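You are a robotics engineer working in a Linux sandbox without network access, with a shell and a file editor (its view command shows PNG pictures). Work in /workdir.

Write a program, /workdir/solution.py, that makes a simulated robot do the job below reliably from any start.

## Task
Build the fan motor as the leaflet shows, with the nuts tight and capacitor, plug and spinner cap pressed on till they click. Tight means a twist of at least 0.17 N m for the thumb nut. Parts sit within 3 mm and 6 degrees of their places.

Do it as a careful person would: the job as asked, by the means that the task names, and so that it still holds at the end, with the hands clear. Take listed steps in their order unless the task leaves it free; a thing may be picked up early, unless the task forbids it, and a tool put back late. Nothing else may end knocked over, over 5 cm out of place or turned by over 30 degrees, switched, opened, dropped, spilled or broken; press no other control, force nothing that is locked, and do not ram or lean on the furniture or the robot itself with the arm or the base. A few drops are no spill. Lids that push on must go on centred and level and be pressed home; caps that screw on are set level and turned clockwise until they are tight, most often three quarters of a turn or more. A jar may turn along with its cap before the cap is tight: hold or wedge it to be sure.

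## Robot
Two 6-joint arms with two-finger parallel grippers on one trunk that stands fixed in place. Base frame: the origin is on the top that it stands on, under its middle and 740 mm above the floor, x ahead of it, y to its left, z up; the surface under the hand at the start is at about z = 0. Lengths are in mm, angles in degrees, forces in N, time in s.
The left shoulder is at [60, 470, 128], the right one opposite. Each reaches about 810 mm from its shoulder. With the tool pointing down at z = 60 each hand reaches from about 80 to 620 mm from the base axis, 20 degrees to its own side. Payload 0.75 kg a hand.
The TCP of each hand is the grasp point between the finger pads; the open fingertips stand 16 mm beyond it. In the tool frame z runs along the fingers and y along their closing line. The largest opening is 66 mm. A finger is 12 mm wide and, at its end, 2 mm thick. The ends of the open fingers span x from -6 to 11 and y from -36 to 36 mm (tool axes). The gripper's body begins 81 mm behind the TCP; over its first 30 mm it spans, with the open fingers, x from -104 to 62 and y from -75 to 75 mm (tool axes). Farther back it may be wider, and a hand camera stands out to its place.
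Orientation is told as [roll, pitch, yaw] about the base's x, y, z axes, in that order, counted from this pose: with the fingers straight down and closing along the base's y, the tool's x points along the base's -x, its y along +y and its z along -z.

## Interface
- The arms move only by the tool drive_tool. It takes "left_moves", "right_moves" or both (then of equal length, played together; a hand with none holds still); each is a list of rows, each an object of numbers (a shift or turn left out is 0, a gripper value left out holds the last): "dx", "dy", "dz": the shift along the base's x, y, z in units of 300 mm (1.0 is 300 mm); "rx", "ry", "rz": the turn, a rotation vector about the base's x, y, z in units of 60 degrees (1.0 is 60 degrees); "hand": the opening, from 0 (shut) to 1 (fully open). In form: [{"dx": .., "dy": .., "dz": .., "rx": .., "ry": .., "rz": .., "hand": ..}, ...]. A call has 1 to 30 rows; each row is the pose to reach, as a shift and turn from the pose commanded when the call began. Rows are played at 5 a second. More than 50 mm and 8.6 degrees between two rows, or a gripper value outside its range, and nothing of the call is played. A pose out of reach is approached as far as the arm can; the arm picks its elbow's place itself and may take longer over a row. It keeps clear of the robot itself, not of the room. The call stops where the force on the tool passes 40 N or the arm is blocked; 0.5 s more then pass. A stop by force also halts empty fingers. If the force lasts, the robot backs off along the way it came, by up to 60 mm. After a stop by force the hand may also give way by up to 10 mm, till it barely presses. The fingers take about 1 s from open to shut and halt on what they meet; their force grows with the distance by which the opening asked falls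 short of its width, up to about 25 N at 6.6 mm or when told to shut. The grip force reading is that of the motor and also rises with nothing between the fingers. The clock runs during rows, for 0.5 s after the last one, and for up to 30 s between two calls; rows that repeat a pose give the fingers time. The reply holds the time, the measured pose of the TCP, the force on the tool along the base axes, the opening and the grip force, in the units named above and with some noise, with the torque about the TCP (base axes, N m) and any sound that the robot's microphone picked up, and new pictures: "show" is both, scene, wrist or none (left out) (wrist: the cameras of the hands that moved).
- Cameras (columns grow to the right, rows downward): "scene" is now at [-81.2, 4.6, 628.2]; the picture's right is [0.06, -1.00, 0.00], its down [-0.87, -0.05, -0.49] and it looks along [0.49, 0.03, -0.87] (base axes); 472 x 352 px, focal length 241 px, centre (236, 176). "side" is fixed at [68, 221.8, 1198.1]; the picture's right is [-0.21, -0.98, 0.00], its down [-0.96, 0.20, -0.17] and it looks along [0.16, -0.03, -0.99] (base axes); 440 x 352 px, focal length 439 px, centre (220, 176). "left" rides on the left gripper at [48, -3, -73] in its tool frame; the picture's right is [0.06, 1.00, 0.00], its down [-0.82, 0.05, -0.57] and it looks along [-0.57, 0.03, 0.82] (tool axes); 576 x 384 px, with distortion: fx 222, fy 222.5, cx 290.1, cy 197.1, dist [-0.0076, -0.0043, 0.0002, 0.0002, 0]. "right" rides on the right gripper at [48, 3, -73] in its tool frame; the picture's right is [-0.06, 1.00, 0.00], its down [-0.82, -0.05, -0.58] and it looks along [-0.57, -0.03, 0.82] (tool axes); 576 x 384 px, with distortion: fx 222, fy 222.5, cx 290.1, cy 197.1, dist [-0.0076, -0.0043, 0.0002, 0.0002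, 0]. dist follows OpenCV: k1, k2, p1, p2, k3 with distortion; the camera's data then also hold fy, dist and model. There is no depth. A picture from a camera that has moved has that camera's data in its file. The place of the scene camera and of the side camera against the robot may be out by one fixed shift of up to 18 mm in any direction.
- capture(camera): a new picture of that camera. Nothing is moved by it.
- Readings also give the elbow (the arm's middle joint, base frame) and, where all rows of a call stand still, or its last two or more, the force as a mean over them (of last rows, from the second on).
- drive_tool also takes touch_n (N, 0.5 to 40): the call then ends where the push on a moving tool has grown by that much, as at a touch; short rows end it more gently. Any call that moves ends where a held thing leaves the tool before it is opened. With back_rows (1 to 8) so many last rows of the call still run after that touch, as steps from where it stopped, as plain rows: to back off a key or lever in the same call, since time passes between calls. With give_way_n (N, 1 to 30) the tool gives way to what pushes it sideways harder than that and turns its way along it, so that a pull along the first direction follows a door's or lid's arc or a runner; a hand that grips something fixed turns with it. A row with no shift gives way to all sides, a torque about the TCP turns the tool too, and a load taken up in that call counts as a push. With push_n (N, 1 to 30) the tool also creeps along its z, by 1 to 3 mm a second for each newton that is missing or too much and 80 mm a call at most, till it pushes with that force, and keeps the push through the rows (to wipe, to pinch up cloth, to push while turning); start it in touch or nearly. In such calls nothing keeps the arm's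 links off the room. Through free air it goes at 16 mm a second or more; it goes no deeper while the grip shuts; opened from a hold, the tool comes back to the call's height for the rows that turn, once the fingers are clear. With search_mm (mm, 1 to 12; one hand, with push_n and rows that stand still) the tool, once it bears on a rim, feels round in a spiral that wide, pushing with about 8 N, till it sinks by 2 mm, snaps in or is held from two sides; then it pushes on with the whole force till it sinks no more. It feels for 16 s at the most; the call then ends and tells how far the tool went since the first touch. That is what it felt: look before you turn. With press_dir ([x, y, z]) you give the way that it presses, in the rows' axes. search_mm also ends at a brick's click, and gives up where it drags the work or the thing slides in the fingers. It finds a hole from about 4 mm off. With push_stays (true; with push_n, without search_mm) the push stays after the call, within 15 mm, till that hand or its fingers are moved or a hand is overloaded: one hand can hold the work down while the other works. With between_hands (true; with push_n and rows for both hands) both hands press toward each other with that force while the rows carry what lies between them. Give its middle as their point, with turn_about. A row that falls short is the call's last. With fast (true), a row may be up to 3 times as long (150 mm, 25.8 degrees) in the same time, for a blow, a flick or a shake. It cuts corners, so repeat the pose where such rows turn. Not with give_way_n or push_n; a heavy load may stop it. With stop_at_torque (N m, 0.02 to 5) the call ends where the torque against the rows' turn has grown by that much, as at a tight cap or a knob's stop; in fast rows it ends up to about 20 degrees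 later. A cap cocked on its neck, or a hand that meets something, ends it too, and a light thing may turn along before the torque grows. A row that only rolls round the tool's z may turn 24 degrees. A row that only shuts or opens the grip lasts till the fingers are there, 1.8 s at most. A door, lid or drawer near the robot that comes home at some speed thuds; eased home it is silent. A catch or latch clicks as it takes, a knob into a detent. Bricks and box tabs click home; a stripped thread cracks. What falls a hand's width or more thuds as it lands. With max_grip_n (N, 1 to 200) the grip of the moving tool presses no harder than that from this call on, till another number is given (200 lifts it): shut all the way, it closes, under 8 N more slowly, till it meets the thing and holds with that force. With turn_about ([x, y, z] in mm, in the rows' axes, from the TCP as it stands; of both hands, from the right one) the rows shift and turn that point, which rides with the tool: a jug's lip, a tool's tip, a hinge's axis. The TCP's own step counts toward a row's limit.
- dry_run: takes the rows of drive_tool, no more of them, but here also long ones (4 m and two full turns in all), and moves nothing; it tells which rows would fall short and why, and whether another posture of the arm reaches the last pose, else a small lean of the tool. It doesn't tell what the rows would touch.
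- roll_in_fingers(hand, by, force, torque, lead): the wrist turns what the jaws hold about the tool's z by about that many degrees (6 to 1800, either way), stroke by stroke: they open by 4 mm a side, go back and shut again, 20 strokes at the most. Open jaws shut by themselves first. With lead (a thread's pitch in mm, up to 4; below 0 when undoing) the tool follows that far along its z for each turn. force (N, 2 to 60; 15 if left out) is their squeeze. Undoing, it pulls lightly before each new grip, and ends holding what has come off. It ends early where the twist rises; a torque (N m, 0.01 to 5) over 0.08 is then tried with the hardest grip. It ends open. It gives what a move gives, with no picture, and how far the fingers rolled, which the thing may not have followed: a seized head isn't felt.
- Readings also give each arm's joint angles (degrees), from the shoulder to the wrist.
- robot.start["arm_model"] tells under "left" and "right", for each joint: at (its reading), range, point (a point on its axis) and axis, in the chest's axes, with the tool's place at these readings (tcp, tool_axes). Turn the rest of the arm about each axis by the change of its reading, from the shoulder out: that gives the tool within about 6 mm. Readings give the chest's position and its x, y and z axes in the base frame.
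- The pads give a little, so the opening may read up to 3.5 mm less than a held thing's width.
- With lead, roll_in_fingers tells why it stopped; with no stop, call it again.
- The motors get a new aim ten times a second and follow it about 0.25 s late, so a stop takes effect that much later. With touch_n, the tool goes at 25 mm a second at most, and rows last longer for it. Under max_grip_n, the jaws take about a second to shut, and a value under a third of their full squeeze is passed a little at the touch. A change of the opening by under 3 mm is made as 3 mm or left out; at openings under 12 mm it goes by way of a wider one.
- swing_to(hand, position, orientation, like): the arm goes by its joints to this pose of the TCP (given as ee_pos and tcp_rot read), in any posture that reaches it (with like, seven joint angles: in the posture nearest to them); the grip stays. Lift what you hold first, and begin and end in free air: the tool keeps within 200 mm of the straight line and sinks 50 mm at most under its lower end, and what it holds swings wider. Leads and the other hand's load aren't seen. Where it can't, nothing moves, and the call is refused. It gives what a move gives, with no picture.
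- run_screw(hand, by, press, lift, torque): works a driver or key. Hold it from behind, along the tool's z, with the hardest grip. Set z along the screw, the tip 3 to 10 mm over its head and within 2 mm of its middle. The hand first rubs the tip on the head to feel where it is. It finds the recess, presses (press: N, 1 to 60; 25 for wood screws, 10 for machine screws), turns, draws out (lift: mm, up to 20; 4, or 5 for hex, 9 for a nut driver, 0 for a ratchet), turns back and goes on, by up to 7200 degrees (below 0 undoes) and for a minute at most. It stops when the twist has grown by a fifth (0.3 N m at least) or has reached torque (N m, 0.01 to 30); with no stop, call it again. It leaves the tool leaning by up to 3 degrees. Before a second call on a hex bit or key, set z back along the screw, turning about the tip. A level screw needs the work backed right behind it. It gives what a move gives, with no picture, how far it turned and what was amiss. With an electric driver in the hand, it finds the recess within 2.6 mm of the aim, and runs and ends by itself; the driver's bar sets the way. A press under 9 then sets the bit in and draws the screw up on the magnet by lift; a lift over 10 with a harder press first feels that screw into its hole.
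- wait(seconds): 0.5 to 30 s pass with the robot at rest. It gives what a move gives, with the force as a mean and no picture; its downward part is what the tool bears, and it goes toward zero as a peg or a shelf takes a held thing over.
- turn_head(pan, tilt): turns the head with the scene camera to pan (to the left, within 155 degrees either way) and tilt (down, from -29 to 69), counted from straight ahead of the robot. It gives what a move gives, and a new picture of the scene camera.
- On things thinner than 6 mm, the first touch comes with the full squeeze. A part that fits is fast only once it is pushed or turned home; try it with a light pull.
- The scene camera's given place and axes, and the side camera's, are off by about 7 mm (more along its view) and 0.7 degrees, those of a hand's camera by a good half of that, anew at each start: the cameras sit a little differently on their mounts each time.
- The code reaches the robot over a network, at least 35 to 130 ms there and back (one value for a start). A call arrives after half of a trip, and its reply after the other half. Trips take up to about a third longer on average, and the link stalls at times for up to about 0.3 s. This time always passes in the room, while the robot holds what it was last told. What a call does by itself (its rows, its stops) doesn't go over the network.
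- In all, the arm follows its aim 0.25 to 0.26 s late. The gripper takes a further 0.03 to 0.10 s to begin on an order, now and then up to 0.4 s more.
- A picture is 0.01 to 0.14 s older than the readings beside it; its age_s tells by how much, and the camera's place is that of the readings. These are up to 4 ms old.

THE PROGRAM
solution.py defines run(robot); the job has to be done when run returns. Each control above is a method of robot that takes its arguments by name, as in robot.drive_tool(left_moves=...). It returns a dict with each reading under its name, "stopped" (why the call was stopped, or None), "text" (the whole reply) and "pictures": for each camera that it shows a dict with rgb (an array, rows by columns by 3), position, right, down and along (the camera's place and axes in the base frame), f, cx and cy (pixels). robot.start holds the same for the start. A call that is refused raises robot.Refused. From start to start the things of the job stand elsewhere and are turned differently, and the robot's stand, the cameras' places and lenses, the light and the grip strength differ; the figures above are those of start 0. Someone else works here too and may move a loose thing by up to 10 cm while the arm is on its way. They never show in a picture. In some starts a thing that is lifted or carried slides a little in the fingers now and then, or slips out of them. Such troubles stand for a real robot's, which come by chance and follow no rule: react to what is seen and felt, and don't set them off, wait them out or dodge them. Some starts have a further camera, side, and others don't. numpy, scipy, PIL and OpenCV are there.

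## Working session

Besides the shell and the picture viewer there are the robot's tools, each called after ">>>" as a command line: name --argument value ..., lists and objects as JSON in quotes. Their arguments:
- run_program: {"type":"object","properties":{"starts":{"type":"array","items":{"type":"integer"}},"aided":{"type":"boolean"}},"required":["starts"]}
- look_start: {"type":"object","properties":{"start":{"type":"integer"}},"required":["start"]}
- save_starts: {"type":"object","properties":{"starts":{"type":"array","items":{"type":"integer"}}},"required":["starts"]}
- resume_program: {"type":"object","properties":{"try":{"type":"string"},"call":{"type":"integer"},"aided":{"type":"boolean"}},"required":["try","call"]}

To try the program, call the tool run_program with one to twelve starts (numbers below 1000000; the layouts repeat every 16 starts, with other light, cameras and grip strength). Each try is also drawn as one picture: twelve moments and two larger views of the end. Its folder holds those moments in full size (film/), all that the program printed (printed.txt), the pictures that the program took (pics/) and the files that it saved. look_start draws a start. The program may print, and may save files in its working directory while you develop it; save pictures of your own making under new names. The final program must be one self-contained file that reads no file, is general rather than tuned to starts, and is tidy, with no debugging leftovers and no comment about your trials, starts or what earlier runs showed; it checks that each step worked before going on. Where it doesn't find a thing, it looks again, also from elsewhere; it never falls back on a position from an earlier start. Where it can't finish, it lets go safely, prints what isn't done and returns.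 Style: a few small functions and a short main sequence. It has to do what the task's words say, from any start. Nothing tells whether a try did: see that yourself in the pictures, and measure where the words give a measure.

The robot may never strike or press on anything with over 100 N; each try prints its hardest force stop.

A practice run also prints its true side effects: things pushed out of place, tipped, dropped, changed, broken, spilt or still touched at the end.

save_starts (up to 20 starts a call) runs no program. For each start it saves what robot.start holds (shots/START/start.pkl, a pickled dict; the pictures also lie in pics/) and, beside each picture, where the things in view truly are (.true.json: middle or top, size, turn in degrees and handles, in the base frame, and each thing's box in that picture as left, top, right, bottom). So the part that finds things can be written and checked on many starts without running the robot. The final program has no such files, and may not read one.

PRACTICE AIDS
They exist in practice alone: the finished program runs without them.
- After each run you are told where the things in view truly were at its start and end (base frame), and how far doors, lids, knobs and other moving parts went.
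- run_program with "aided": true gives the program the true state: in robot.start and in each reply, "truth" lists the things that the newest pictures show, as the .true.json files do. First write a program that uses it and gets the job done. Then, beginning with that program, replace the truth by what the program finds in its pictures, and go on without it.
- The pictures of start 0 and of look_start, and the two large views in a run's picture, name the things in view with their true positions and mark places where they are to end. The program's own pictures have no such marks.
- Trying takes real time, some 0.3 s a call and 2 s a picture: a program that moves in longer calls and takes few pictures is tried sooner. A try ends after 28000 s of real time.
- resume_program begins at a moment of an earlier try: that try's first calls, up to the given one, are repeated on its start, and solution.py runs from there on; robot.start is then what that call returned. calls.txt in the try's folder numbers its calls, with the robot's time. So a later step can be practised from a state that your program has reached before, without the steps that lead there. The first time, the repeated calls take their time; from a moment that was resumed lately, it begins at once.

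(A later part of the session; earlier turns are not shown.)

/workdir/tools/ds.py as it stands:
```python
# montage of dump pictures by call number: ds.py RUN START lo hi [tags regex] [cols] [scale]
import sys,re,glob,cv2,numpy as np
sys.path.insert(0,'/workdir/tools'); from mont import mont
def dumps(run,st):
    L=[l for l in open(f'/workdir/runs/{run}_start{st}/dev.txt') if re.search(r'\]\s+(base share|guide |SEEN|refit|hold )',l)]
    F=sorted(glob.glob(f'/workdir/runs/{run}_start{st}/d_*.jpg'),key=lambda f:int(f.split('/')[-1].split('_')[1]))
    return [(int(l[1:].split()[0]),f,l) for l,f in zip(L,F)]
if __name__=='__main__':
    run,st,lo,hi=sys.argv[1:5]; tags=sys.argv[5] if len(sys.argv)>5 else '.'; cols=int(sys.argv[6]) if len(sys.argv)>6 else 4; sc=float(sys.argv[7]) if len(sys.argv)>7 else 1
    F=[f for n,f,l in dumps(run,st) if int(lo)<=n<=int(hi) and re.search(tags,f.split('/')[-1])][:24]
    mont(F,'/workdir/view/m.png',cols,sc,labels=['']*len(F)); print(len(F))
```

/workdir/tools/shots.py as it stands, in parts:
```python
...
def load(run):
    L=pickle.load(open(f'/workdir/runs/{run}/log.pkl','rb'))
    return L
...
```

>>> run_program --starts '[116,117,118,120,121,122,124,125,129,130,142,143]'

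```text
start 116: the program ran to its end; ended at 2042 s after 843 calls; force stops 0; side effects: none; picture: runs/025_start116/film.png
truly, at the start (base frame, mm): motor bearing middle [532.0, -166.0, 5.0], turned 129.0 degrees; stator yoke middle [163.0, 317.0, 13.0], turned -167.0 degrees; red wound pole middle [178.0, 141.0, 26.0], turned -4.0 degrees; yellow wound pole middle [162.0, -34.0, 26.0], turned 94.0 degrees; red wound pole middle [476.0, -192.0, 26.0], turned 173.0 degrees; yellow wound pole middle [302.0, -155.0, 38.0], turned 4.0 degrees; rotor middle [328.0, -276.0, 71.0], turned 48.0 degrees; brass spacer middle [302.0, -57.0, 19.0], turned 149.0 degrees; motor bearing middle [235.0, 204.0, 11.0], turned 101.0 degrees; front end shield middle [338.0, 385.0, 19.0], turned -112.0 degrees; drive collar middle [107.0, 157.0, 5.0], turned -46.0 degrees; fan impeller middle [349.0, 593.0, 13.0], turned -109.0 degrees; thumb nut middle [408.0, 274.0, 8.0], turned -13.0 degrees; thumb nut middle [179.0, -201.0, 11.0], turned -86.0 degrees; thumb nut middle [450.0, -20.0, 8.0], turned 58.0 degrees; thumb nut middle [427.0, -120.0, 20.0], turned -130.0 degrees
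truly, at the end (base frame, mm): motor bearing middle [317.0, 180.0, 89.0], turned 150.0 degrees; stator yoke middle [317.0, 180.0, 53.0], turned -90.0 degrees; red wound pole middle [317.0, 213.0, 54.0], turned 90.0 degrees; yellow wound pole middle [350.0, 180.0, 54.0], turned 0.0 degrees; yellow wound pole middle [285.0, 180.0, 54.0], turned -180.0 degrees; rotor middle [318.0, 180.0, 95.0], turned 138.0 degrees; brass spacer middle [317.0, 180.0, 77.0], turned -131.0 degrees; motor bearing middle [318.0, 180.0, 29.0], turned 171.0 degrees; front end shield middle [318.0, 181.0, 85.0], turned -180.0 degrees; drive collar middle [318.0, 180.0, 122.0], turned -42.0 degrees; fan impeller middle [311.0, 170.0, 140.0], turned -120.0 degrees; thumb nut middle [360.0, 222.0, 104.0], turned -40.0 degrees; thumb nut middle [360.0, 138.0, 104.0], turned 6.0 degrees; thumb nut middle [276.0, 138.0, 104.0], turned 80.0 degrees; thumb nut middle [276.0, 222.0, 104.0], turned -163.0 degrees; fan capacitor middle [318.0, 95.0, 39.0], turned -90.0 degrees
The motor is built.

start 117: the program ran to its end; ended at 2141 s after 870 calls; force stops 0; side effects: none; picture: runs/025_start117/film.png
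truly, at the start (base frame, mm): motor bearing middle [389.0, 261.0, 15.0], turned 169.0 degrees; stator yoke middle [122.0, 252.0, 13.0], turned -79.0 degrees; red wound pole middle [179.0, 148.0, 26.0], turned 102.0 degrees; yellow wound pole middle [457.0, -164.0, 26.0], turned 45.0 degrees; red wound pole middle [378.0, -203.0, 26.0], turned 93.0 degrees; yellow wound pole middle [308.0, -194.0, 26.0], turned -80.0 degrees; rotor middle [424.0, 39.0, 83.0], turned 104.0 degrees; brass spacer middle [429.0, 119.0, 7.0], turned 102.0 degrees; motor bearing middle [319.0, 81.0, 17.0], turned 66.0 degrees; front end shield middle [334.0, 429.0, 19.0], turned -87.0 degrees; drive collar middle [211.0, 110.0, 11.0], turned -176.0 degrees; fan impeller middle [332.0, 623.0, 13.0], turned -93.0 degrees; thumb nut middle [143.0, 24.0, 8.0], turned 54.0 degrees; thumb nut middle [286.0, -94.0, 20.0], turned -45.0 degrees; thumb nut middle [138.0, -64.0, 8.0], turned -2.0 degrees; thumb nut middle [447.0, -105.0, 8.0], turned -11.0 degrees
truly, at the end (base frame, mm): motor bearing middle [318.0, 230.0, 89.0], turned 120.0 degrees; stator yoke middle [318.0, 231.0, 53.0], turned 0.0 degrees; red wound pole middle [318.0, 263.0, 54.0], turned 90.0 degrees; yellow wound pole middle [351.0, 231.0, 54.0], turned 0.0 degrees; red wound pole middle [318.0, 198.0, 54.0], turned -90.0 degrees; yellow wound pole middle [285.0, 231.0, 54.0], turned -180.0 degrees; rotor middle [318.0, 230.0, 95.0], turned 128.0 degrees; brass spacer middle [318.0, 230.0, 77.0], turned 180.0 degrees; motor bearing middle [318.0, 230.0, 29.0], turned 70.0 degrees; front end shield middle [318.0, 231.0, 85.0], turned -90.0 degrees; drive collar middle [318.0, 230.0, 122.0], turned -47.0 degrees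; fan impeller middle [311.0, 220.0, 140.0], turned -124.0 degrees; thumb nut middle [360.0, 272.0, 104.0], turned 50.0 degrees; thumb nut middle [276.0, 188.0, 104.0], turned -19.0 degrees; thumb nut middle [276.0, 272.0, 104.0], turned -3.0 degrees; thumb nut middle [360.0, 188.0, 104.0], turned 110.0 degrees
The motor is built.

start 118: the program ran to its end; ended at 2140 s after 625 calls; force stops 0; side effects: none; picture: runs/025_start118/film.png
truly, at the start (base frame, mm): motor bearing middle [226.0, 159.0, 5.0], turned 136.0 degrees; stator yoke middle [236.0, 325.0, 13.0], turned -143.0 degrees; red wound pole middle [501.0, -124.0, 26.0], turned -40.0 degrees; yellow wound pole middle [390.0, 31.0, 26.0], turned 53.0 degrees; red wound pole middle [357.0, -204.0, 38.0], turned -100.0 degrees; yellow wound pole middle [258.0, -93.0, 38.0], turned 3.0 degrees; rotor middle [426.0, -319.0, 71.0], turned -75.0 degrees; brass spacer middle [456.0, -150.0, 7.0], turned -79.0 degrees; motor bearing middle [411.0, 212.0, 5.0], turned 179.0 degrees; front end shield middle [386.0, 341.0, 19.0], turned -80.0 degrees; drive collar middle [81.0, -157.0, 5.0], turned 119.0 degrees; fan impeller middle [357.0, 550.0, 13.0], turned -16.0 degrees; thumb nut middle [377.0, -97.0, 20.0], turned 114.0 degrees; thumb nut middle [161.0, -37.0, 8.0], turned 101.0 degrees; thumb nut middle [281.0, -282.0, 20.0], turned 119.0 degrees; thumb nut middle [424.0, 99.0, 8.0], turned 45.0 degrees
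truly, at the end (base frame, mm): motor bearing middle [295.0, 133.0, 83.0], turned 122.0 degrees; stator yoke middle [317.0, 130.0, 53.0], turned 180.0 degrees; red wound pole middle [318.0, 98.0, 54.0], turned -91.0 degrees; yellow wound pole middle [350.0, 130.0, 54.0], turned 0.0 degrees; red wound pole middle [318.0, 163.0, 54.0], turned 90.0 degrees; yellow wound pole middle [285.0, 131.0, 54.0], turned 180.0 degrees; rotor middle [318.0, 130.0, 95.0], turned 84.0 degrees; brass spacer middle [318.0, 130.0, 77.0], turned 43.0 degrees; motor bearing middle [318.0, 130.0, 29.0], turned -165.0 degrees; front end shield middle [386.0, 341.0, 19.0], turned -80.0 degrees; drive collar middle [81.0, -157.0, 5.0], turned 119.0 degrees; fan impeller middle [359.0, 553.0, 13.0], turned -16.0 degrees; thumb nut middle [377.0, -97.0, 20.0], turned 114.0 degrees; thumb nut middle [161.0, -37.0, 8.0], turned 101.0 degrees; thumb nut middle [281.0, -282.0, 20.0], turned 119.0 degrees; thumb nut middle [424.0, 99.0, 8.0], turned 45.0 degrees
Stopped, as the bearing is no longer where it was. Not fitted: bearing, end shield, thumb nut, thumb nut, thumb nut, thumb nut, plug, capacitor, drive collar, impeller, spinner cap

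start 120: the program ran to its end; ended at 2297 s after 1028 calls; force stops 0; side effects: none; picture: runs/025_start120/film.png
truly, at the start (base frame, mm): motor bearing middle [446.0, 87.0, 10.0], turned -175.0 degrees; stator yoke middle [246.0, 366.0, 13.0], turned -73.0 degrees; red wound pole middle [194.0, -51.0, 26.0], turned 128.0 degrees; yellow wound pole middle [187.0, -136.0, 26.0], turned 69.0 degrees; red wound pole middle [191.0, 23.0, 26.0], turned 133.0 degrees; yellow wound pole middle [539.0, -125.0, 14.0], turned -109.0 degrees; rotor middle [483.0, -155.0, 83.0], turned 174.0 degrees; brass spacer middle [512.0, 153.0, 7.0], turned -156.0 degrees; motor bearing middle [259.0, 156.0, 5.0], turned 22.0 degrees; front end shield middle [397.0, 374.0, 19.0], turned -116.0 degrees; drive collar middle [203.0, 169.0, 5.0], turned -25.0 degrees; fan impeller middle [309.0, 621.0, 13.0], turned -116.0 degrees; thumb nut middle [340.0, -62.0, 20.0], turned 50.0 degrees; thumb nut middle [330.0, -265.0, 8.0], turned 147.0 degrees; thumb nut middle [388.0, -247.0, 8.0], turned 1.0 degrees; thumb nut middle [416.0, 23.0, 20.0], turned -55.0 degrees
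truly, at the end (base frame, mm): motor bearing middle [368.0, 180.0, 89.0], turned -149.0 degrees; stator yoke middle [367.0, 180.0, 53.0], turned -90.0 degrees; red wound pole middle [367.0, 147.0, 54.0], turned -90.0 degrees; yellow wound pole middle [400.0, 180.0, 54.0], turned 0.0 degrees; red wound pole middle [368.0, 213.0, 54.0], turned 90.0 degrees; yellow wound pole middle [335.0, 180.0, 54.0], turned 180.0 degrees; rotor middle [368.0, 180.0, 95.0], turned -7.0 degrees; front end shield middle [368.0, 181.0, 85.0], turned 90.0 degrees; fan impeller middle [361.0, 169.0, 140.0], turned -120.0 degrees; thumb nut middle [326.0, 222.0, 104.0], turned -9.0 degrees; thumb nut middle [326.0, 138.0, 104.0], turned -171.0 degrees; thumb nut middle [410.0, 138.0, 104.0], turned 48.0 degrees; thumb nut middle [410.0, 222.0, 104.0], turned -16.0 degrees; fan capacitor middle [368.0, 95.0, 39.0], turned 90.0 degrees; link plug middle [368.0, 265.0, 38.0], turned 90.0 degrees; spinner cap middle [368.0, 180.0, 166.0], turned 139.0 degrees
The motor is built.

start 121: the program ran to its end; ended at 2350 s after 989 calls; force stops 0; side effects: none; picture: runs/025_start121/film.png
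truly, at the start (base frame, mm): motor bearing middle [136.0, 124.0, 5.0], turned -156.0 degrees; stator yoke middle [231.0, 319.0, 13.0], turned -96.0 degrees; red wound pole middle [175.0, -20.0, 38.0], turned 104.0 degrees; yellow wound pole middle [148.0, 75.0, 26.0], turned -1.0 degrees; red wound pole middle [411.0, 169.0, 26.0], turned 40.0 degrees; yellow wound pole middle [107.0, -286.0, 14.0], turned -112.0 degrees; rotor middle [98.0, -164.0, 71.0], turned 27.0 degrees; brass spacer middle [256.0, 101.0, 17.0], turned 51.0 degrees; motor bearing middle [206.0, 105.0, 5.0], turned 8.0 degrees; front end shield middle [371.0, 311.0, 19.0], turned -78.0 degrees; drive collar middle [453.0, -239.0, 5.0], turned -58.0 degrees; fan impeller middle [265.0, 537.0, 13.0], turned -118.0 degrees; thumb nut middle [491.0, -138.0, 8.0], turned 125.0 degrees; thumb nut middle [291.0, -89.0, 20.0], turned 122.0 degrees; thumb nut middle [357.0, -336.0, 8.0], turned -167.0 degrees; thumb nut middle [343.0, -235.0, 20.0], turned 152.0 degrees
truly, at the end (base frame, mm): motor bearing middle [318.0, 130.0, 29.0], turned -161.0 degrees; stator yoke middle [318.0, 130.0, 53.0], turned -90.0 degrees; red wound pole middle [318.0, 163.0, 54.0], turned 90.0 degrees; yellow wound pole middle [351.0, 130.0, 54.0], turned 0.0 degrees; red wound pole middle [318.0, 98.0, 54.0], turned -90.0 degrees; yellow wound pole middle [285.0, 131.0, 54.0], turned 180.0 degrees; rotor middle [318.0, 130.0, 95.0], turned 82.0 degrees; brass spacer middle [318.0, 130.0, 77.0], turned 137.0 degrees; motor bearing middle [318.0, 130.0, 89.0], turned 30.0 degrees; front end shield middle [317.0, 131.0, 85.0], turned 180.0 degrees; drive collar middle [318.0, 130.0, 122.0], turned -47.0 degrees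; fan impeller middle [312.0, 119.0, 140.0], turned -119.0 degrees; thumb nut middle [360.0, 88.0, 104.0], turned 143.0 degrees; thumb nut middle [360.0, 172.0, 104.0], turned 138.0 degrees; thumb nut middle [276.0, 172.0, 104.0], turned -164.0 degrees; thumb nut middle [276.0, 88.0, 104.0], turned 113.0 degrees
The motor is built.

start 122: the program ran to its end; ended at 2706 s after 1121 calls; force stops 0; side effects: none; picture: runs/025_start122/film.png
truly, at the start (base frame, mm): motor bearing middle [358.0, 267.0, 5.0], turned 146.0 degrees; stator yoke middle [149.0, 260.0, 13.0], turned -101.0 degrees; red wound pole middle [234.0, 38.0, 26.0], turned 25.0 degrees; yellow wound pole middle [449.0, -80.0, 26.0], turned -39.0 degrees; red wound pole middle [413.0, 61.0, 26.0], turned -106.0 degrees; yellow wound pole middle [459.0, -270.0, 26.0], turned 87.0 degrees; rotor middle [360.0, -300.0, 71.0], turned -77.0 degrees; brass spacer middle [287.0, -173.0, 19.0], turned -22.0 degrees; motor bearing middle [574.0, -226.0, 5.0], turned 80.0 degrees; front end shield middle [315.0, 374.0, 19.0], turned 176.0 degrees; drive collar middle [116.0, 77.0, 5.0], turned 173.0 degrees; fan impeller middle [288.0, 594.0, 13.0], turned 3.0 degrees; thumb nut middle [374.0, -210.0, 20.0], turned 83.0 degrees; thumb nut middle [172.0, -150.0, 11.0], turned -94.0 degrees; thumb nut middle [341.0, -145.0, 20.0], turned -68.0 degrees; thumb nut middle [201.0, 126.0, 8.0], turned -152.0 degrees
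truly, at the end (base frame, mm): stator yoke middle [318.0, 131.0, 53.0], turned -90.0 degrees; red wound pole middle [318.0, 98.0, 54.0], turned -91.0 degrees; yellow wound pole middle [285.0, 131.0, 54.0], turned 180.0 degrees; red wound pole middle [318.0, 163.0, 54.0], turned 90.0 degrees; yellow wound pole middle [350.0, 130.0, 54.0], turned 1.0 degrees; rotor middle [318.0, 130.0, 95.0], turned -1.0 degrees; brass spacer middle [318.0, 129.0, 77.0], turned 31.0 degrees; motor bearing middle [318.0, 130.0, 29.0], turned -170.0 degrees; front end shield middle [318.0, 130.0, 85.0], turned 90.0 degrees; drive collar middle [318.0, 130.0, 122.0], turned 172.0 degrees; fan impeller middle [331.0, 129.0, 140.0], turned 0.0 degrees; thumb nut middle [276.0, 172.0, 104.0], turned 46.0 degrees; thumb nut middle [360.0, 88.0, 104.0], turned -117.0 degrees; thumb nut middle [276.0, 88.0, 104.0], turned -86.0 degrees; thumb nut middle [360.0, 172.0, 104.0], turned 38.0 degrees; fan capacitor middle [318.0, 45.0, 39.0], turned -90.0 degrees
The motor is built.

start 124: the program ran to its end; ended at 2351 s after 961 calls; force stops 0; side effects: none; picture: runs/025_start124/film.png
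truly, at the start (base frame, mm): motor bearing middle [441.0, 128.0, 5.0], turned -25.0 degrees; stator yoke middle [119.0, 278.0, 13.0], turned -16.0 degrees; red wound pole middle [215.0, 49.0, 26.0], turned 168.0 degrees; yellow wound pole middle [200.0, -123.0, 38.0], turned 39.0 degrees; red wound pole middle [134.0, -186.0, 14.0], turned -118.0 degrees; yellow wound pole middle [366.0, 33.0, 26.0], turned 18.0 degrees; rotor middle [457.0, -126.0, 71.0], turned 69.0 degrees; brass spacer middle [161.0, 163.0, 7.0], turned -125.0 degrees; motor bearing middle [344.0, -138.0, 17.0], turned 91.0 degrees; front end shield middle [409.0, 302.0, 19.0], turned -70.0 degrees; drive collar middle [418.0, -76.0, 17.0], turned -88.0 degrees; fan impeller middle [411.0, 524.0, 13.0], turned 53.0 degrees; thumb nut middle [268.0, 275.0, 8.0], turned 99.0 degrees; thumb nut middle [135.0, 22.0, 8.0], turned -94.0 degrees; thumb nut middle [132.0, -158.0, 8.0], turned 77.0 degrees; thumb nut middle [339.0, -285.0, 20.0], turned 96.0 degrees
truly, at the end (base frame, mm): motor bearing middle [318.0, 130.0, 29.0], turned 16.0 degrees; stator yoke middle [318.0, 130.0, 53.0], turned 0.0 degrees; red wound pole middle [318.0, 163.0, 54.0], turned 90.0 degrees; yellow wound pole middle [285.0, 130.0, 54.0], turned 180.0 degrees; red wound pole middle [318.0, 98.0, 54.0], turned -90.0 degrees; yellow wound pole middle [351.0, 130.0, 54.0], turned 0.0 degrees; rotor middle [318.0, 130.0, 95.0], turned -172.0 degrees; brass spacer middle [318.0, 130.0, 77.0], turned -130.0 degrees; motor bearing middle [318.0, 130.0, 89.0], turned 133.0 degrees; front end shield middle [318.0, 131.0, 85.0], turned -90.0 degrees; drive collar middle [318.0, 130.0, 122.0], turned -48.0 degrees;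 fan impeller middle [330.0, 131.0, 140.0], turned 4.0 degrees; thumb nut middle [276.0, 172.0, 104.0], turned 127.0 degrees; thumb nut middle [360.0, 172.0, 104.0], turned -100.0 degrees; thumb nut middle [276.0, 88.0, 104.0], turned 17.0 degrees; thumb nut middle [360.0, 88.0, 104.0], turned 109.0 degrees
The motor is built.

start 125: the program ran to its end; ended at 2238 s after 910 calls; force stops 0; side effects: none; picture: runs/025_start125/film.png
truly, at the start (base frame, mm): motor bearing middle [262.0, -206.0, 17.0], turned 76.0 degrees; stator yoke middle [123.0, 304.0, 13.0], turned -92.0 degrees; red wound pole middle [137.0, -22.0, 26.0], turned -89.0 degrees; yellow wound pole middle [435.0, -95.0, 38.0], turned -32.0 degrees; red wound pole middle [346.0, -181.0, 38.0], turned 93.0 degrees; yellow wound pole middle [342.0, -8.0, 38.0], turned -93.0 degrees; rotor middle [493.0, -267.0, 71.0], turned 34.0 degrees; brass spacer middle [367.0, -235.0, 19.0], turned 38.0 degrees; motor bearing middle [190.0, 130.0, 5.0], turned 53.0 degrees; front end shield middle [403.0, 333.0, 19.0], turned 86.0 degrees; drive collar middle [97.0, -163.0, 5.0], turned 113.0 degrees; fan impeller middle [481.0, 534.0, 13.0], turned 94.0 degrees; thumb nut middle [461.0, 122.0, 8.0], turned 25.0 degrees; thumb nut middle [166.0, -70.0, 8.0], turned -82.0 degrees; thumb nut middle [233.0, -292.0, 8.0], turned 10.0 degrees; thumb nut middle [286.0, -296.0, 8.0], turned 171.0 degrees
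truly, at the end (base frame, mm): motor bearing middle [317.0, 130.0, 89.0], turned -164.0 degrees; stator yoke middle [317.0, 130.0, 53.0], turned -90.0 degrees; red wound pole middle [317.0, 163.0, 54.0], turned 90.0 degrees; yellow wound pole middle [285.0, 130.0, 54.0], turned 180.0 degrees; red wound pole middle [318.0, 97.0, 54.0], turned -90.0 degrees; yellow wound pole middle [350.0, 130.0, 54.0], turned 0.0 degrees; rotor middle [317.0, 130.0, 95.0], turned 53.0 degrees; motor bearing middle [317.0, 130.0, 29.0], turned 30.0 degrees; front end shield middle [317.0, 130.0, 85.0], turned 90.0 degrees; drive collar middle [317.0, 130.0, 122.0], turned 149.0 degrees; fan impeller middle [330.0, 131.0, 140.0], turned 6.0 degrees; thumb nut middle [360.0, 172.0, 104.0], turned -51.0 degrees; thumb nut middle [360.0, 88.0, 104.0], turned 30.0 degrees; thumb nut middle [276.0, 88.0, 104.0], turned -162.0 degrees; fan capacitor middle [318.0, 45.0, 39.0], turned -90.0 degrees; spinner cap middle [317.0, 130.0, 166.0], turned 48.0 degrees
The motor is built.

start 129: the program ran to its end; ended at 2206 s after 923 calls; force stops 0; side effects: none; picture: runs/025_start129/film.png
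truly, at the start (base frame, mm): motor bearing middle [453.0, 52.0, 5.0], turned -93.0 degrees; stator yoke middle [159.0, 297.0, 13.0], turned -92.0 degrees; red wound pole middle [313.0, -189.0, 38.0], turned -152.0 degrees; yellow wound pole middle [450.0, -309.0, 26.0], turned 37.0 degrees; red wound pole middle [240.0, -20.0, 38.0], turned 100.0 degrees; yellow wound pole middle [162.0, -23.0, 26.0], turned 40.0 degrees; rotor middle [280.0, -322.0, 71.0], turned 124.0 degrees; brass spacer middle [381.0, -109.0, 19.0], turned 175.0 degrees; motor bearing middle [407.0, 155.0, 10.0], turned -31.0 degrees; front end shield middle [401.0, 288.0, 19.0], turned 72.0 degrees; drive collar middle [332.0, 17.0, 5.0], turned -173.0 degrees; fan impeller middle [341.0, 508.0, 13.0], turned -12.0 degrees; thumb nut middle [463.0, -95.0, 8.0], turned 78.0 degrees; thumb nut middle [160.0, 125.0, 8.0], turned 56.0 degrees; thumb nut middle [186.0, -175.0, 8.0], turned -20.0 degrees; thumb nut middle [163.0, -247.0, 8.0], turned -37.0 degrees
truly, at the end (base frame, mm): motor bearing middle [319.0, 130.0, 29.0], turned -31.0 degrees; stator yoke middle [318.0, 130.0, 53.0], turned -90.0 degrees; red wound pole middle [318.0, 97.0, 54.0], turned -90.0 degrees; yellow wound pole middle [285.0, 129.0, 54.0], turned 180.0 degrees; red wound pole middle [317.0, 162.0, 54.0], turned 90.0 degrees; yellow wound pole middle [351.0, 130.0, 54.0], turned 0.0 degrees; rotor middle [318.0, 130.0, 95.0], turned -164.0 degrees; brass spacer middle [318.0, 130.0, 77.0], turned 166.0 degrees; motor bearing middle [318.0, 130.0, 89.0], turned -47.0 degrees; front end shield middle [318.0, 130.0, 85.0], turned 90.0 degrees; drive collar middle [318.0, 130.0, 122.0], turned -153.0 degrees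; fan impeller middle [313.0, 118.0, 140.0], turned -114.0 degrees; thumb nut middle [276.0, 88.0, 104.0], turned 173.0 degrees; thumb nut middle [360.0, 172.0, 104.0], turned 53.0 degrees; thumb nut middle [276.0, 172.0, 104.0], turned 61.0 degrees; thumb nut middle [360.0, 88.0, 104.0], turned -22.0 degrees
The motor is built.

start 130: the program ran to its end; ended at 2402 s after 978 calls; force stops 0; side effects: none; picture: runs/025_start130/film.png
truly, at the start (base frame, mm): motor bearing middle [115.0, -12.0, 5.0], turned -37.0 degrees; stator yoke middle [80.0, 277.0, 13.0], turned -37.0 degrees; red wound pole middle [138.0, 231.0, 14.0], turned 2.0 degrees; yellow wound pole middle [254.0, -242.0, 38.0], turned -19.0 degrees; red wound pole middle [286.0, -79.0, 38.0], turned 82.0 degrees; yellow wound pole middle [358.0, -270.0, 38.0], turned -81.0 degrees; rotor middle [114.0, -253.0, 71.0], turned 136.0 degrees; brass spacer middle [385.0, 67.0, 7.0], turned -124.0 degrees; motor bearing middle [335.0, 85.0, 15.0], turned 21.0 degrees; front end shield middle [287.0, 312.0, 19.0], turned 123.0 degrees; drive collar middle [58.0, 86.0, 5.0], turned 6.0 degrees; fan impeller middle [247.0, 515.0, 13.0], turned -110.0 degrees; thumb nut middle [307.0, -228.0, 20.0], turned 79.0 degrees; thumb nut middle [339.0, -361.0, 8.0], turned 168.0 degrees; thumb nut middle [84.0, -133.0, 8.0], turned 20.0 degrees; thumb nut middle [221.0, -343.0, 10.0], turned 45.0 degrees
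truly, at the end (base frame, mm): motor bearing middle [268.0, 80.0, 29.0], turned -76.0 degrees; stator yoke middle [267.0, 80.0, 53.0], turned -90.0 degrees; red wound pole middle [267.0, 47.0, 54.0], turned -90.0 degrees; yellow wound pole middle [300.0, 80.0, 54.0], turned 0.0 degrees; red wound pole middle [267.0, 113.0, 54.0], turned 90.0 degrees; yellow wound pole middle [235.0, 80.0, 54.0], turned 180.0 degrees; rotor middle [268.0, 80.0, 95.0], turned 88.0 degrees; brass spacer middle [267.0, 80.0, 77.0], turned -87.0 degrees; motor bearing middle [268.0, 80.0, 89.0], turned 0.0 degrees; front end shield middle [268.0, 81.0, 85.0], turned 90.0 degrees; drive collar middle [268.0, 80.0, 122.0], turned 61.0 degrees; fan impeller middle [260.0, 90.0, 140.0], turned 128.0 degrees; thumb nut middle [226.0, 122.0, 104.0], turned 85.0 degrees; thumb nut middle [226.0, 38.0, 104.0], turned -95.0 degrees; thumb nut middle [310.0, 122.0, 104.0], turned 20.0 degrees; thumb nut middle [310.0, 38.0, 104.0], turned -151.0 degrees
The motor is built.

start 142: the program ran to its end; ended at 2690 s after 1242 calls; force stops 0; side effects: none; picture: runs/025_start142/film.png
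truly, at the start (base frame, mm): motor bearing middle [242.0, -313.0, 12.0], turned -45.0 degrees; stator yoke middle [181.0, 287.0, 13.0], turned -152.0 degrees; red wound pole middle [147.0, -104.0, 14.0], turned -169.0 degrees; yellow wound pole middle [522.0, -279.0, 26.0], turned -33.0 degrees; red wound pole middle [203.0, -36.0, 14.0], turned -64.0 degrees; yellow wound pole middle [402.0, -56.0, 38.0], turned 155.0 degrees; rotor middle [370.0, -376.0, 71.0], turned 93.0 degrees; brass spacer middle [184.0, 59.0, 7.0], turned -173.0 degrees; motor bearing middle [255.0, 20.0, 5.0], turned -163.0 degrees; front end shield middle [486.0, 333.0, 19.0], turned 81.0 degrees; drive collar middle [392.0, -161.0, 17.0], turned -172.0 degrees; fan impeller middle [296.0, 492.0, 13.0], turned -6.0 degrees; thumb nut middle [203.0, -236.0, 8.0], turned 97.0 degrees; thumb nut middle [196.0, -175.0, 8.0], turned -93.0 degrees; thumb nut middle [182.0, 107.0, 8.0], turned 134.0 degrees; thumb nut middle [318.0, -58.0, 20.0], turned -156.0 degrees
truly, at the end (base frame, mm): motor bearing middle [367.0, 80.0, 89.0], turned 63.0 degrees; stator yoke middle [367.0, 81.0, 53.0], turned -90.0 degrees; red wound pole middle [367.0, 113.0, 54.0], turned 90.0 degrees; yellow wound pole middle [335.0, 81.0, 54.0], turned 180.0 degrees; red wound pole middle [367.0, 48.0, 54.0], turned -90.0 degrees; yellow wound pole middle [400.0, 80.0, 54.0], turned 0.0 degrees; rotor middle [367.0, 80.0, 95.0], turned 172.0 degrees; motor bearing middle [367.0, 80.0, 29.0], turned -120.0 degrees; front end shield middle [368.0, 80.0, 85.0], turned 90.0 degrees; drive collar middle [367.0, 80.0, 122.0], turned -119.0 degrees; fan impeller middle [363.0, 68.0, 140.0], turned -111.0 degrees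; thumb nut middle [410.0, 38.0, 104.0], turned 169.0 degrees; thumb nut middle [326.0, 38.0, 104.0], turned -68.0 degrees; thumb nut middle [410.0, 122.0, 104.0], turned 116.0 degrees; thumb nut middle [326.0, 122.0, 104.0], turned -156.0 degrees; fan capacitor middle [368.0, -5.0, 39.0], turned 89.0 degrees
The motor is built.

start 143: the program ran to its end; ended at 2590 s after 1025 calls; force stops 0; side effects: none; picture: runs/025_start143/film.png
truly, at the start (base frame, mm): motor bearing middle [52.0, 141.0, 5.0], turned 74.0 degrees; stator yoke middle [358.0, 409.0, 13.0], turned 113.0 degrees; red wound pole middle [462.0, 64.0, 14.0], turned -89.0 degrees; yellow wound pole middle [255.0, -235.0, 14.0], turned 65.0 degrees; red wound pole middle [311.0, -236.0, 26.0], turned -18.0 degrees; yellow wound pole middle [282.0, -123.0, 38.0], turned 65.0 degrees; rotor middle [481.0, -39.0, 71.0], turned 97.0 degrees; motor bearing middle [580.0, -132.0, 5.0], turned 138.0 degrees; front end shield middle [106.0, 258.0, 19.0], turned -177.0 degrees; drive collar middle [245.0, 291.0, 15.0], turned 152.0 degrees; fan impeller middle [386.0, 619.0, 13.0], turned 114.0 degrees; thumb nut middle [205.0, 158.0, 8.0], turned 69.0 degrees; thumb nut middle [406.0, 231.0, 8.0], turned -171.0 degrees; thumb nut middle [214.0, 87.0, 20.0], turned -13.0 degrees; thumb nut middle [288.0, -1.0, 20.0], turned -163.0 degrees; fan capacitor middle [227.0, 50.0, 20.0], turned -176.0 degrees
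truly, at the end (base frame, mm): motor bearing middle [318.0, 231.0, 29.0], turned 118.0 degrees; stator yoke middle [318.0, 230.0, 53.0], turned 180.0 degrees; yellow wound pole middle [285.0, 231.0, 54.0], turned 180.0 degrees; red wound pole middle [318.0, 263.0, 54.0], turned 90.0 degrees; yellow wound pole middle [351.0, 230.0, 54.0], turned 0.0 degrees; rotor middle [318.0, 231.0, 95.0], turned -162.0 degrees; motor bearing middle [318.0, 230.0, 89.0], turned -45.0 degrees; front end shield middle [318.0, 230.0, 85.0], turned -179.0 degrees; drive collar middle [318.0, 231.0, 122.0], turned 149.0 degrees; fan impeller middle [331.0, 232.0, 140.0], turned 4.0 degrees; thumb nut middle [276.0, 188.0, 104.0], turned 0.0 degrees; thumb nut middle [360.0, 188.0, 104.0], turned 169.0 degrees; thumb nut middle [276.0, 272.0, 104.0], turned 7.0 degrees; thumb nut middle [360.0, 272.0, 104.0], turned -132.0 degrees; fan capacitor middle [318.0, 145.0, 39.0], turned -91.0 degrees; link plug middle [318.0, 315.0, 38.0], turned -90.0 degrees
The motor is built.
```

```bash
cd /workdir && cp solution.py solution_025.py && cp -r src src_old14 && grep -H "SEEN impeller" runs/024*/dev.txt | cut -c6-150; grep -H "impeller" runs/024_start103/dev.txt | cut -c20-190 | tail -12; awk -F'[][ ]' '$2>=915' runs/024_start103/dev.txt | cut -c1-150 | grep -v "trim off\|base share" | tail -42; grep -n "IMPELLER =" -A3 src/c_models.py; sed -n '/^def impeller_model/,/^$/p' src/c_models.py
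```

```text
024_start100/dev.txt:[833 2031s]  SEEN impeller released at -0.0 [0.9] [-0.69 -0.34  0.1   0.53  0.77  1.93] sits 
024_start102/dev.txt:[940 2200s]  SEEN impeller released at 0.5 [0.92] [ 0.49 -0.27  0.17  0.55  0.57  1.58] sits 
024_start103/dev.txt:[931 2214s]  SEEN impeller released at 0.8 [0.91] [ 0.4  -0.02 -0.03  0.62  0.11  4.6 ] sits 
024_start105/dev.txt:[976 2236s]  SEEN impeller released at 0.4 [0.93] [-0.15 -0.85  0.03  0.17 -0.92 -0.07] sits 
024_start106/dev.txt:[990 2386s]  SEEN impeller released at 0.2 [1.03] [ 0.11  0.85 -0.44  0.16  0.28 -0.05] sits 
024_start107/dev.txt:[836 2024s]  SEEN impeller released at -0.2 [0.85] [-0.1   0.31 -0.43  0.95  0.39 -0.09] sits 
024_start109/dev.txt:[977 2366s]  SEEN impeller released at 0.2 [0.89] [ 0.39 -0.47  0.02  0.4   0.59  3.85] sits 
024_start112/dev.txt:[875 2050s]  SEEN impeller released at 0.2 [0.92] [ 0.12 -0.51  0.13  0.18 -0.07 -0.19] sits 
024_start114/dev.txt:[925 2185s]  SEEN impeller released at 0.0 [0.91] [-0.25 -0.38 -0.41  0.45 -0.87  1.42] sits 
024_start126/dev.txt:[1200 2564s]  SEEN impeller released at 0.0 [1.06] [ 0.5   0.48 -0.   -0.69 -1.22  3.05] sits 
024_start127/dev.txt:[906 2261s]  SEEN impeller released at 0.5 [0.84] [-0.53 -0.85  0.3  -0.62  0.11  0.39] sits 
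ev.txt:[24 101s]   spot [351. 549.] impeller q 1.15 ev 282 [350. 538.  12.] t0;
ev.txt:[915 2173s] STEP 17 impeller cpu 266 
ev.txt:[915 2173s]  plan impeller [365.37 552.83  11.79] direct left cost 0.2 lean 0 width 42 tool tilt 0
ev.txt:[917 2182s]    refit impeller q 0.97 [0.1  0.11] [ 1.23 -1.32  0.71  0.19  0.07 -0.08]
ev.txt:[921 2189s]    hold impeller gap 40.3 len 1603 [0.18] [ 0.36  0.52  0.    0.18  0.1  -1.52] 
ev.txt:[924 2202s]    hold impeller gap 40.3 len 1628 [0.18] [ 0.61  0.39 -0.17  0.39  0.41 -0.99] 
ev.txt:[929 2211s]  PECK impeller (0, 0) height 1.0 IN
ev.txt:[931 2214s]  SEEN impeller released at 0.8 [0.91] [ 0.4  -0.02 -0.03  0.62  0.11  4.6 ] sits 
[915 2173s]  SEEN drive collar released at 0.5 [0.9] [-0.28  0.21  0.92 -0.11 -0.21  0.34] sits 
[915 2173s] STEP 17 impeller cpu 266 
[915 2173s]  fitting 0.0582070326303493 0.0 42 0.0
[915 2173s]  plans [0.18]
[915 2173s]  plan impeller [365.37 552.83  11.79] direct left cost 0.2 lean 0 width 42 tool tilt 0
[917 2182s]    refit impeller q 0.97 [0.1  0.11] [ 1.23 -1.32  0.71  0.19  0.07 -0.08]
[919 2186s]    at grip [-0.1   0.53  0.65  0.28 -0.16 -0.18] push 1.9
[920 2187s]    gripped gap 40.3 (width 42.0) force 25.5
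[921 2189s]    hold impeller gap 40.3 len 1603 [0.18] [ 0.36  0.52  0.    0.18  0.1  -1.52] 
[924 2202s]    hold impeller gap 40.3 len 1628 [0.18] [ 0.61  0.39 -0.17  0.39  0.41 -0.99] 
[926 2205s]   over rim 39.4 [-0.06  0.05 41.56 -0.37 -0.31 -0.17] push 1.6
[927 2206s]   dipped 39.4 [ 0.53 -1.01 32.98  0.27  0.25 -0.17] push 0.2
[929 2211s]   sunk [-0.87 -0.25  0.95  0.07  0.25 -0.16] push -3.1
[929 2211s]  PECK impeller (0, 0) height 1.0 IN
[931 2214s]  SEEN impeller released at 0.8 [0.91] [ 0.4  -0.02 -0.03  0.62  0.11  4.6 ] sits 
[931 2214s] STEP 18 spinner cap cpu 271 
[931 2214s]  fitting 0.010428759479639496 0.0 26 0.4
[931 2214s]  plans [inf 4.8]
[931 2214s]  plan spinner cap [ 474.44 -295.82   11.93] move right cost 4.8 lean 0 width 26 tool tilt 0
[935 2232s]    refit spinner cap q 1.17 [0.61 0.59] [-0.41 -0.   -0.33 -0.24 -0.1  -0.25]
[939 2237s]    at grip [ 0.48 -0.78  0.85 -0.11  0.43 -0.06] push -0.4
[940 2238s]    gripped gap 25.2 (width 26.0) force 24.8
[941 2240s]    hold spinner cap gap 25.2 len 320 [0.47] [ 0.23  0.1  -0.2  -0.    1.24  0.08] 
[941 2240s]   put spinner cap cost 1.590300642880218 at [140. -48.   0.] axis [-0. -0.  1.]
[943 2252s]    hold spinner cap gap 25.2 len 319 [0.53] [ 0.02  0.15 -0.55 -0.24 -0.7  -0.03] 
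[946 2256s]    down [ 0.8   0.2   0.36 -0.22 -0.06 -0.04] push 0.2
[948 2259s]    refit spinner cap q 1.00 [0.39 0.39] [-0.16 -0.61  0.   -0.13 -0.07  0.33]
[948 2259s]  plans [0.18]
[948 2259s]  plan spinner cap [140.62 -48.34  11.5 ] direct left cost 0.2 lean 0 width 26 tool tilt 0
[953 2280s]    refit spinner cap q 1.01 [0.46 0.45] [ 0.57 -0.52  0.36  0.18  0.31 -0.76]
[959 2287s]    at grip [ 0.61  0.09  1.11 -0.49  0.81  0.78] push -0.6
[960 2288s]    gripped gap 25.2 (width 26.0) force 24.3
[961 2290s]    hold spinner cap gap 25.2 len 337 [0.39] [-0.45  0.53 -0.69  0.36  0.55 -0.07] 
[963 2300s]    hold spinner cap gap 25.2 len 338 [0.55] [ 0.09  0.07 -0.09 -0.26  0.47 -0.08] 
[966 2303s]   over rim 11.9 [-0.83  0.2  14.42  0.   -0.14 -0.15] push -1.0
[967 2305s]   dipped 11.9 [-0.21 -0.04  6.47  1.08  0.4  -0.12] push 1.9
[969 2308s]   pressed 14 short by 12.6 push 10.6 None
[971 2311s]   pressed 19 short by 11.3 push 19.8 snap
[971 2311s]  PECK spinner cap (0, 0) height -0.8 IN
[973 2315s]  SEEN spinner cap released at -0.7 [1.16] [ 0.37  0.45  0.33 -0.23  0.41  0.27] sits 
[975 2322s] END
145:IMPELLER = Kind('impeller', impeller_model(), 3, True, spacing=3)
146-CAP = Kind('spinner cap', cap_model(), ROUND, rests=(-Z, Z, X))
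147-BOXES = PLUG, CAPACITOR
def impeller_model():
    half = np.array([(19.3, 10.4, 7.6), (42.5, 30.9, 8.7), (67.5, 44, 8.1), (81.5, 40.2, 6.7), (100.2, 15.2, 2.4)])
    edge = np.r_[half * [1, -1, -1], half[::-1]] + 13 * Z
    spine = edge * [0.99, 0, 0] + 13 * Z
    blade = loft([spine - Z, edge - Z, edge + Z, spine + Z], 'blue')
    return tube(4.2, 21, 0, 26, 'blue', 32) + placed(blade, *[turn(Z, a) for a in (0, 120, 240)])
```

```bash
cd /workdir && head -c 1500 runs/025_start118/calls.txt; echo; grep -n -i "left the tool\|thud\|heard" runs/025_start118/calls.txt | head; ls runs/025_start118/pics | wc -l; ls runs/025_start118; cat runs/025_start118/pics/120_left.json 2>/dev/null | head -30
```

```text
1 5.2 s drive_tool
2 6.0 s drive_tool
3 9.7 s drive_tool
4 14.1 s drive_tool
5 19.1 s drive_tool
6 24.0 s drive_tool
7 27.8 s drive_tool
8 32.1 s drive_tool
9 36.3 s drive_tool
10 41.7 s drive_tool
11 43.7 s drive_tool
12 48.8 s drive_tool
13 49.8 s drive_tool
14 53.8 s drive_tool
15 57.9 s drive_tool
16 63.1 s drive_tool
17 64.9 s drive_tool
18 68.9 s drive_tool
19 74.0 s drive_tool
20 79.4 s drive_tool
21 84.5 s drive_tool
22 88.5 s drive_tool
23 93.5 s drive_tool
24 98.3 s drive_tool
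25 102.7 s drive_tool
26 132.3 s drive_tool
27 133.3 s drive_tool
28 139.3 s drive_tool
29 142.7 s drive_tool
30 149.5 s drive_tool
31 154.5 s drive_tool
32 159.6 s drive_tool
33 160.4 s drive_tool
34 166.5 s drive_tool
35 172.8 s drive_tool
36 177.4 s drive_tool
37 183.4 s drive_tool
38 188.8 s drive_tool
39 194.9 s drive_tool
40 196.1 s drive_tool
41 202.2 s drive_tool
42 205.6 s drive_tool
43 211.8 s drive_tool
44 217.9 s drive_tool
45 219.2 s drive_tool
46 223.4 s drive_tool
47 229.5 s drive_tool
48 232.1 s drive_tool
49 238.8 s drive_tool
50 243.8 s drive_tool
51 250.4 s drive_tool
52 255.4 s drive_tool
53 256.4 s drive_tool
54 261.9 s drive_tool
55 263.7 s drive_tool
56 270.1 s drive_tool
57 271.1 s drive_tool
58 277.1 s drive_tool
59 278.1 s drive_tool
60 281.8 s drive_tool
61 287.8 s drive_tool
62 288.8 s drive_tool
63 291.6 s drive_tool
64 297.7 s drive_tool
65 303.8 s drive_tool
66 307.2 s drive_tool
67 313.3 s drive_tool
68 319.6 s drive_tool
69 322.0 s drive_tool
70 357.0 s drive_t
508
calls.txt
film
film.png
pics
printed.txt
solution.py
```

```bash
cd /workdir && python3 - <<'EOF'
import cv2,numpy as np,glob,json
F=sorted(glob.glob('runs/025_start118/pics/*_left.png'),key=lambda f:int(f.split('/')[-1].split('_')[0]))
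print(len(F),F[-1]); print(json.load(open(F[100][:-3]+'json')))
for f in F[60:]:
    j=json.load(open(f[:-3]+'json')); print(f.split('/')[-1][:-9],np.round(j['position']).astype(int).tolist(),end='; ')
EOF
```

```text
179 runs/025_start118/pics/685_left.png
{'position': [267.2, 150.5, 279.5], 'right': [0.4909, 0.8711, 0.0189], 'down': [0.702, -0.4083, 0.5836], 'along': [0.516, -0.2732, -0.8118], 'f': 222.0, 'cx': 290.1, 'cy': 197.1, 'fy': 222.5, 'dist': [-0.0076, -0.0043, 0.0002, 0.0002, 0], 'model': 'radial', 'age_s': 0.03}
260 [362, 95, 215]; 275 [361, 97, 186]; 278 [354, 55, 164]; 285 [352, 57, 164]; 287 [352, 173, 217]; 303 [351, 174, 192]; 306 [253, -37, 174]; 315 [253, -36, 161]; 316 [204, -3, 186]; 318 [316, -4, 187]; 319 [276, -29, 192]; 321 [249, -121, 223]; 325 [256, -122, 194]; 332 [256, -126, 177]; 335 [284, 161, 224]; 349 [281, 166, 198]; 359 [279, 158, 195]; 368 [288, 152, 206]; 387 [158, 68, 243]; 393 [156, 67, 242]; 396 [296, 171, 284]; 408 [296, 166, 268]; 420 [295, 166, 266]; 440 [132, 63, 126]; 447 [134, 61, 128]; 449 [287, 150, 271]; 450 [284, 148, 278]; 463 [287, 149, 199]; 466 [266, 143, 132]; 472 [266, 148, 125]; 473 [211, 166, 180]; 475 [131, 212, 193]; 479 [275, 139, 216]; 480 [250, 148, 136]; 486 [255, 147, 132]; 487 [343, 114, 289]; 489 [338, 118, 332]; 490 [351, 111, 308]; 491 [409, 184, 278]; 493 [260, 165, 211]; 494 [267, 150, 280]; 495 [302, 223, 258]; 496 [320, 167, 278]; 497 [270, 88, 219]; 499 [158, 0, 189]; 501 [249, 159, 213]; 502 [246, 233, 214]; 503 [385, 94, 276]; 506 [303, 322, 189]; 508 [201, 124, 179]; 510 [189, -16, 246]; 511 [305, 171, 271]; 512 [305, 171, 275]; 513 [366, 119, 189]; 515 [410, 230, 246]; 516 [414, 240, 245]; 518 [370, 317, 171]; 519 [195, 321, 171]; 520 [105, 170, 170]; 521 [179, -3, 171]; 522 [309, 24, 144]; 524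 [450, 170, 217]; 525 [340, 148, 272]; 526 [340, 150, 273]; 528 [171, 373, 217]; 530 [37, 324, 246]; 543 [254, 189, 320]; 544 [249, 49, 303]; 545 [110, 40, 310]; 547 [241, 169, 304]; 548 [292, 319, 292]; 549 [376, 210, 315]; 552 [272, 62, 312]; 553 [114, 189, 327]; 555 [219, 359, 325]; 556 [283, 519, 323]; 558 [296, 188, 276]; 559 [297, 188, 275]; 582 [247, 160, 321]; 583 [241, 15, 304]; 584 [104, 8, 310]; 586 [232, 138, 304]; 587 [283, 290, 291]; 588 [371, 179, 315]; 591 [263, 31, 313]; 592 [106, 158, 327]; 593 [214, 330, 327]; 595 [276, 488, 322]; 618 [254, 164, 317]; 619 [250, 26, 305]; 620 [108, 15, 309]; 622 [239, 146, 304]; 623 [288, 296, 294]; 624 [378, 188, 314]; 627 [269, 39, 312]; 628 [116, 166, 327]; 629 [217, 338, 326]; 630 [282, 497, 324]; 632 [296, 188, 275]; 633 [298, 188, 275]; 648 [278, 291, 227]; 649 [359, 193, 254]; 651 [344, 205, 167]; 657 [341, 208, 163]; 658 [333, 208, 242]; 660 [287, 272, 214]; 662 [332, 305, 101]; 664 [376, 270, 220]; 667 [316, 198, 247]; 669 [331, 305, 99]; 671 [375, 268, 222]; 673 [316, 198, 251]; 675 [330, 306, 98]; 676 [376, 270, 225]; 678 [314, 197, 251]; 680 [329, 309, 100]; 681 [375, 274, 218]; 683 [317, 199, 246]; 685 [327, 308, 99]; 
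```

```bash
cd /workdir && python3 tools/ds.py 024 103 916 932 "hold|built" 3 1.2
```

```text
3
```

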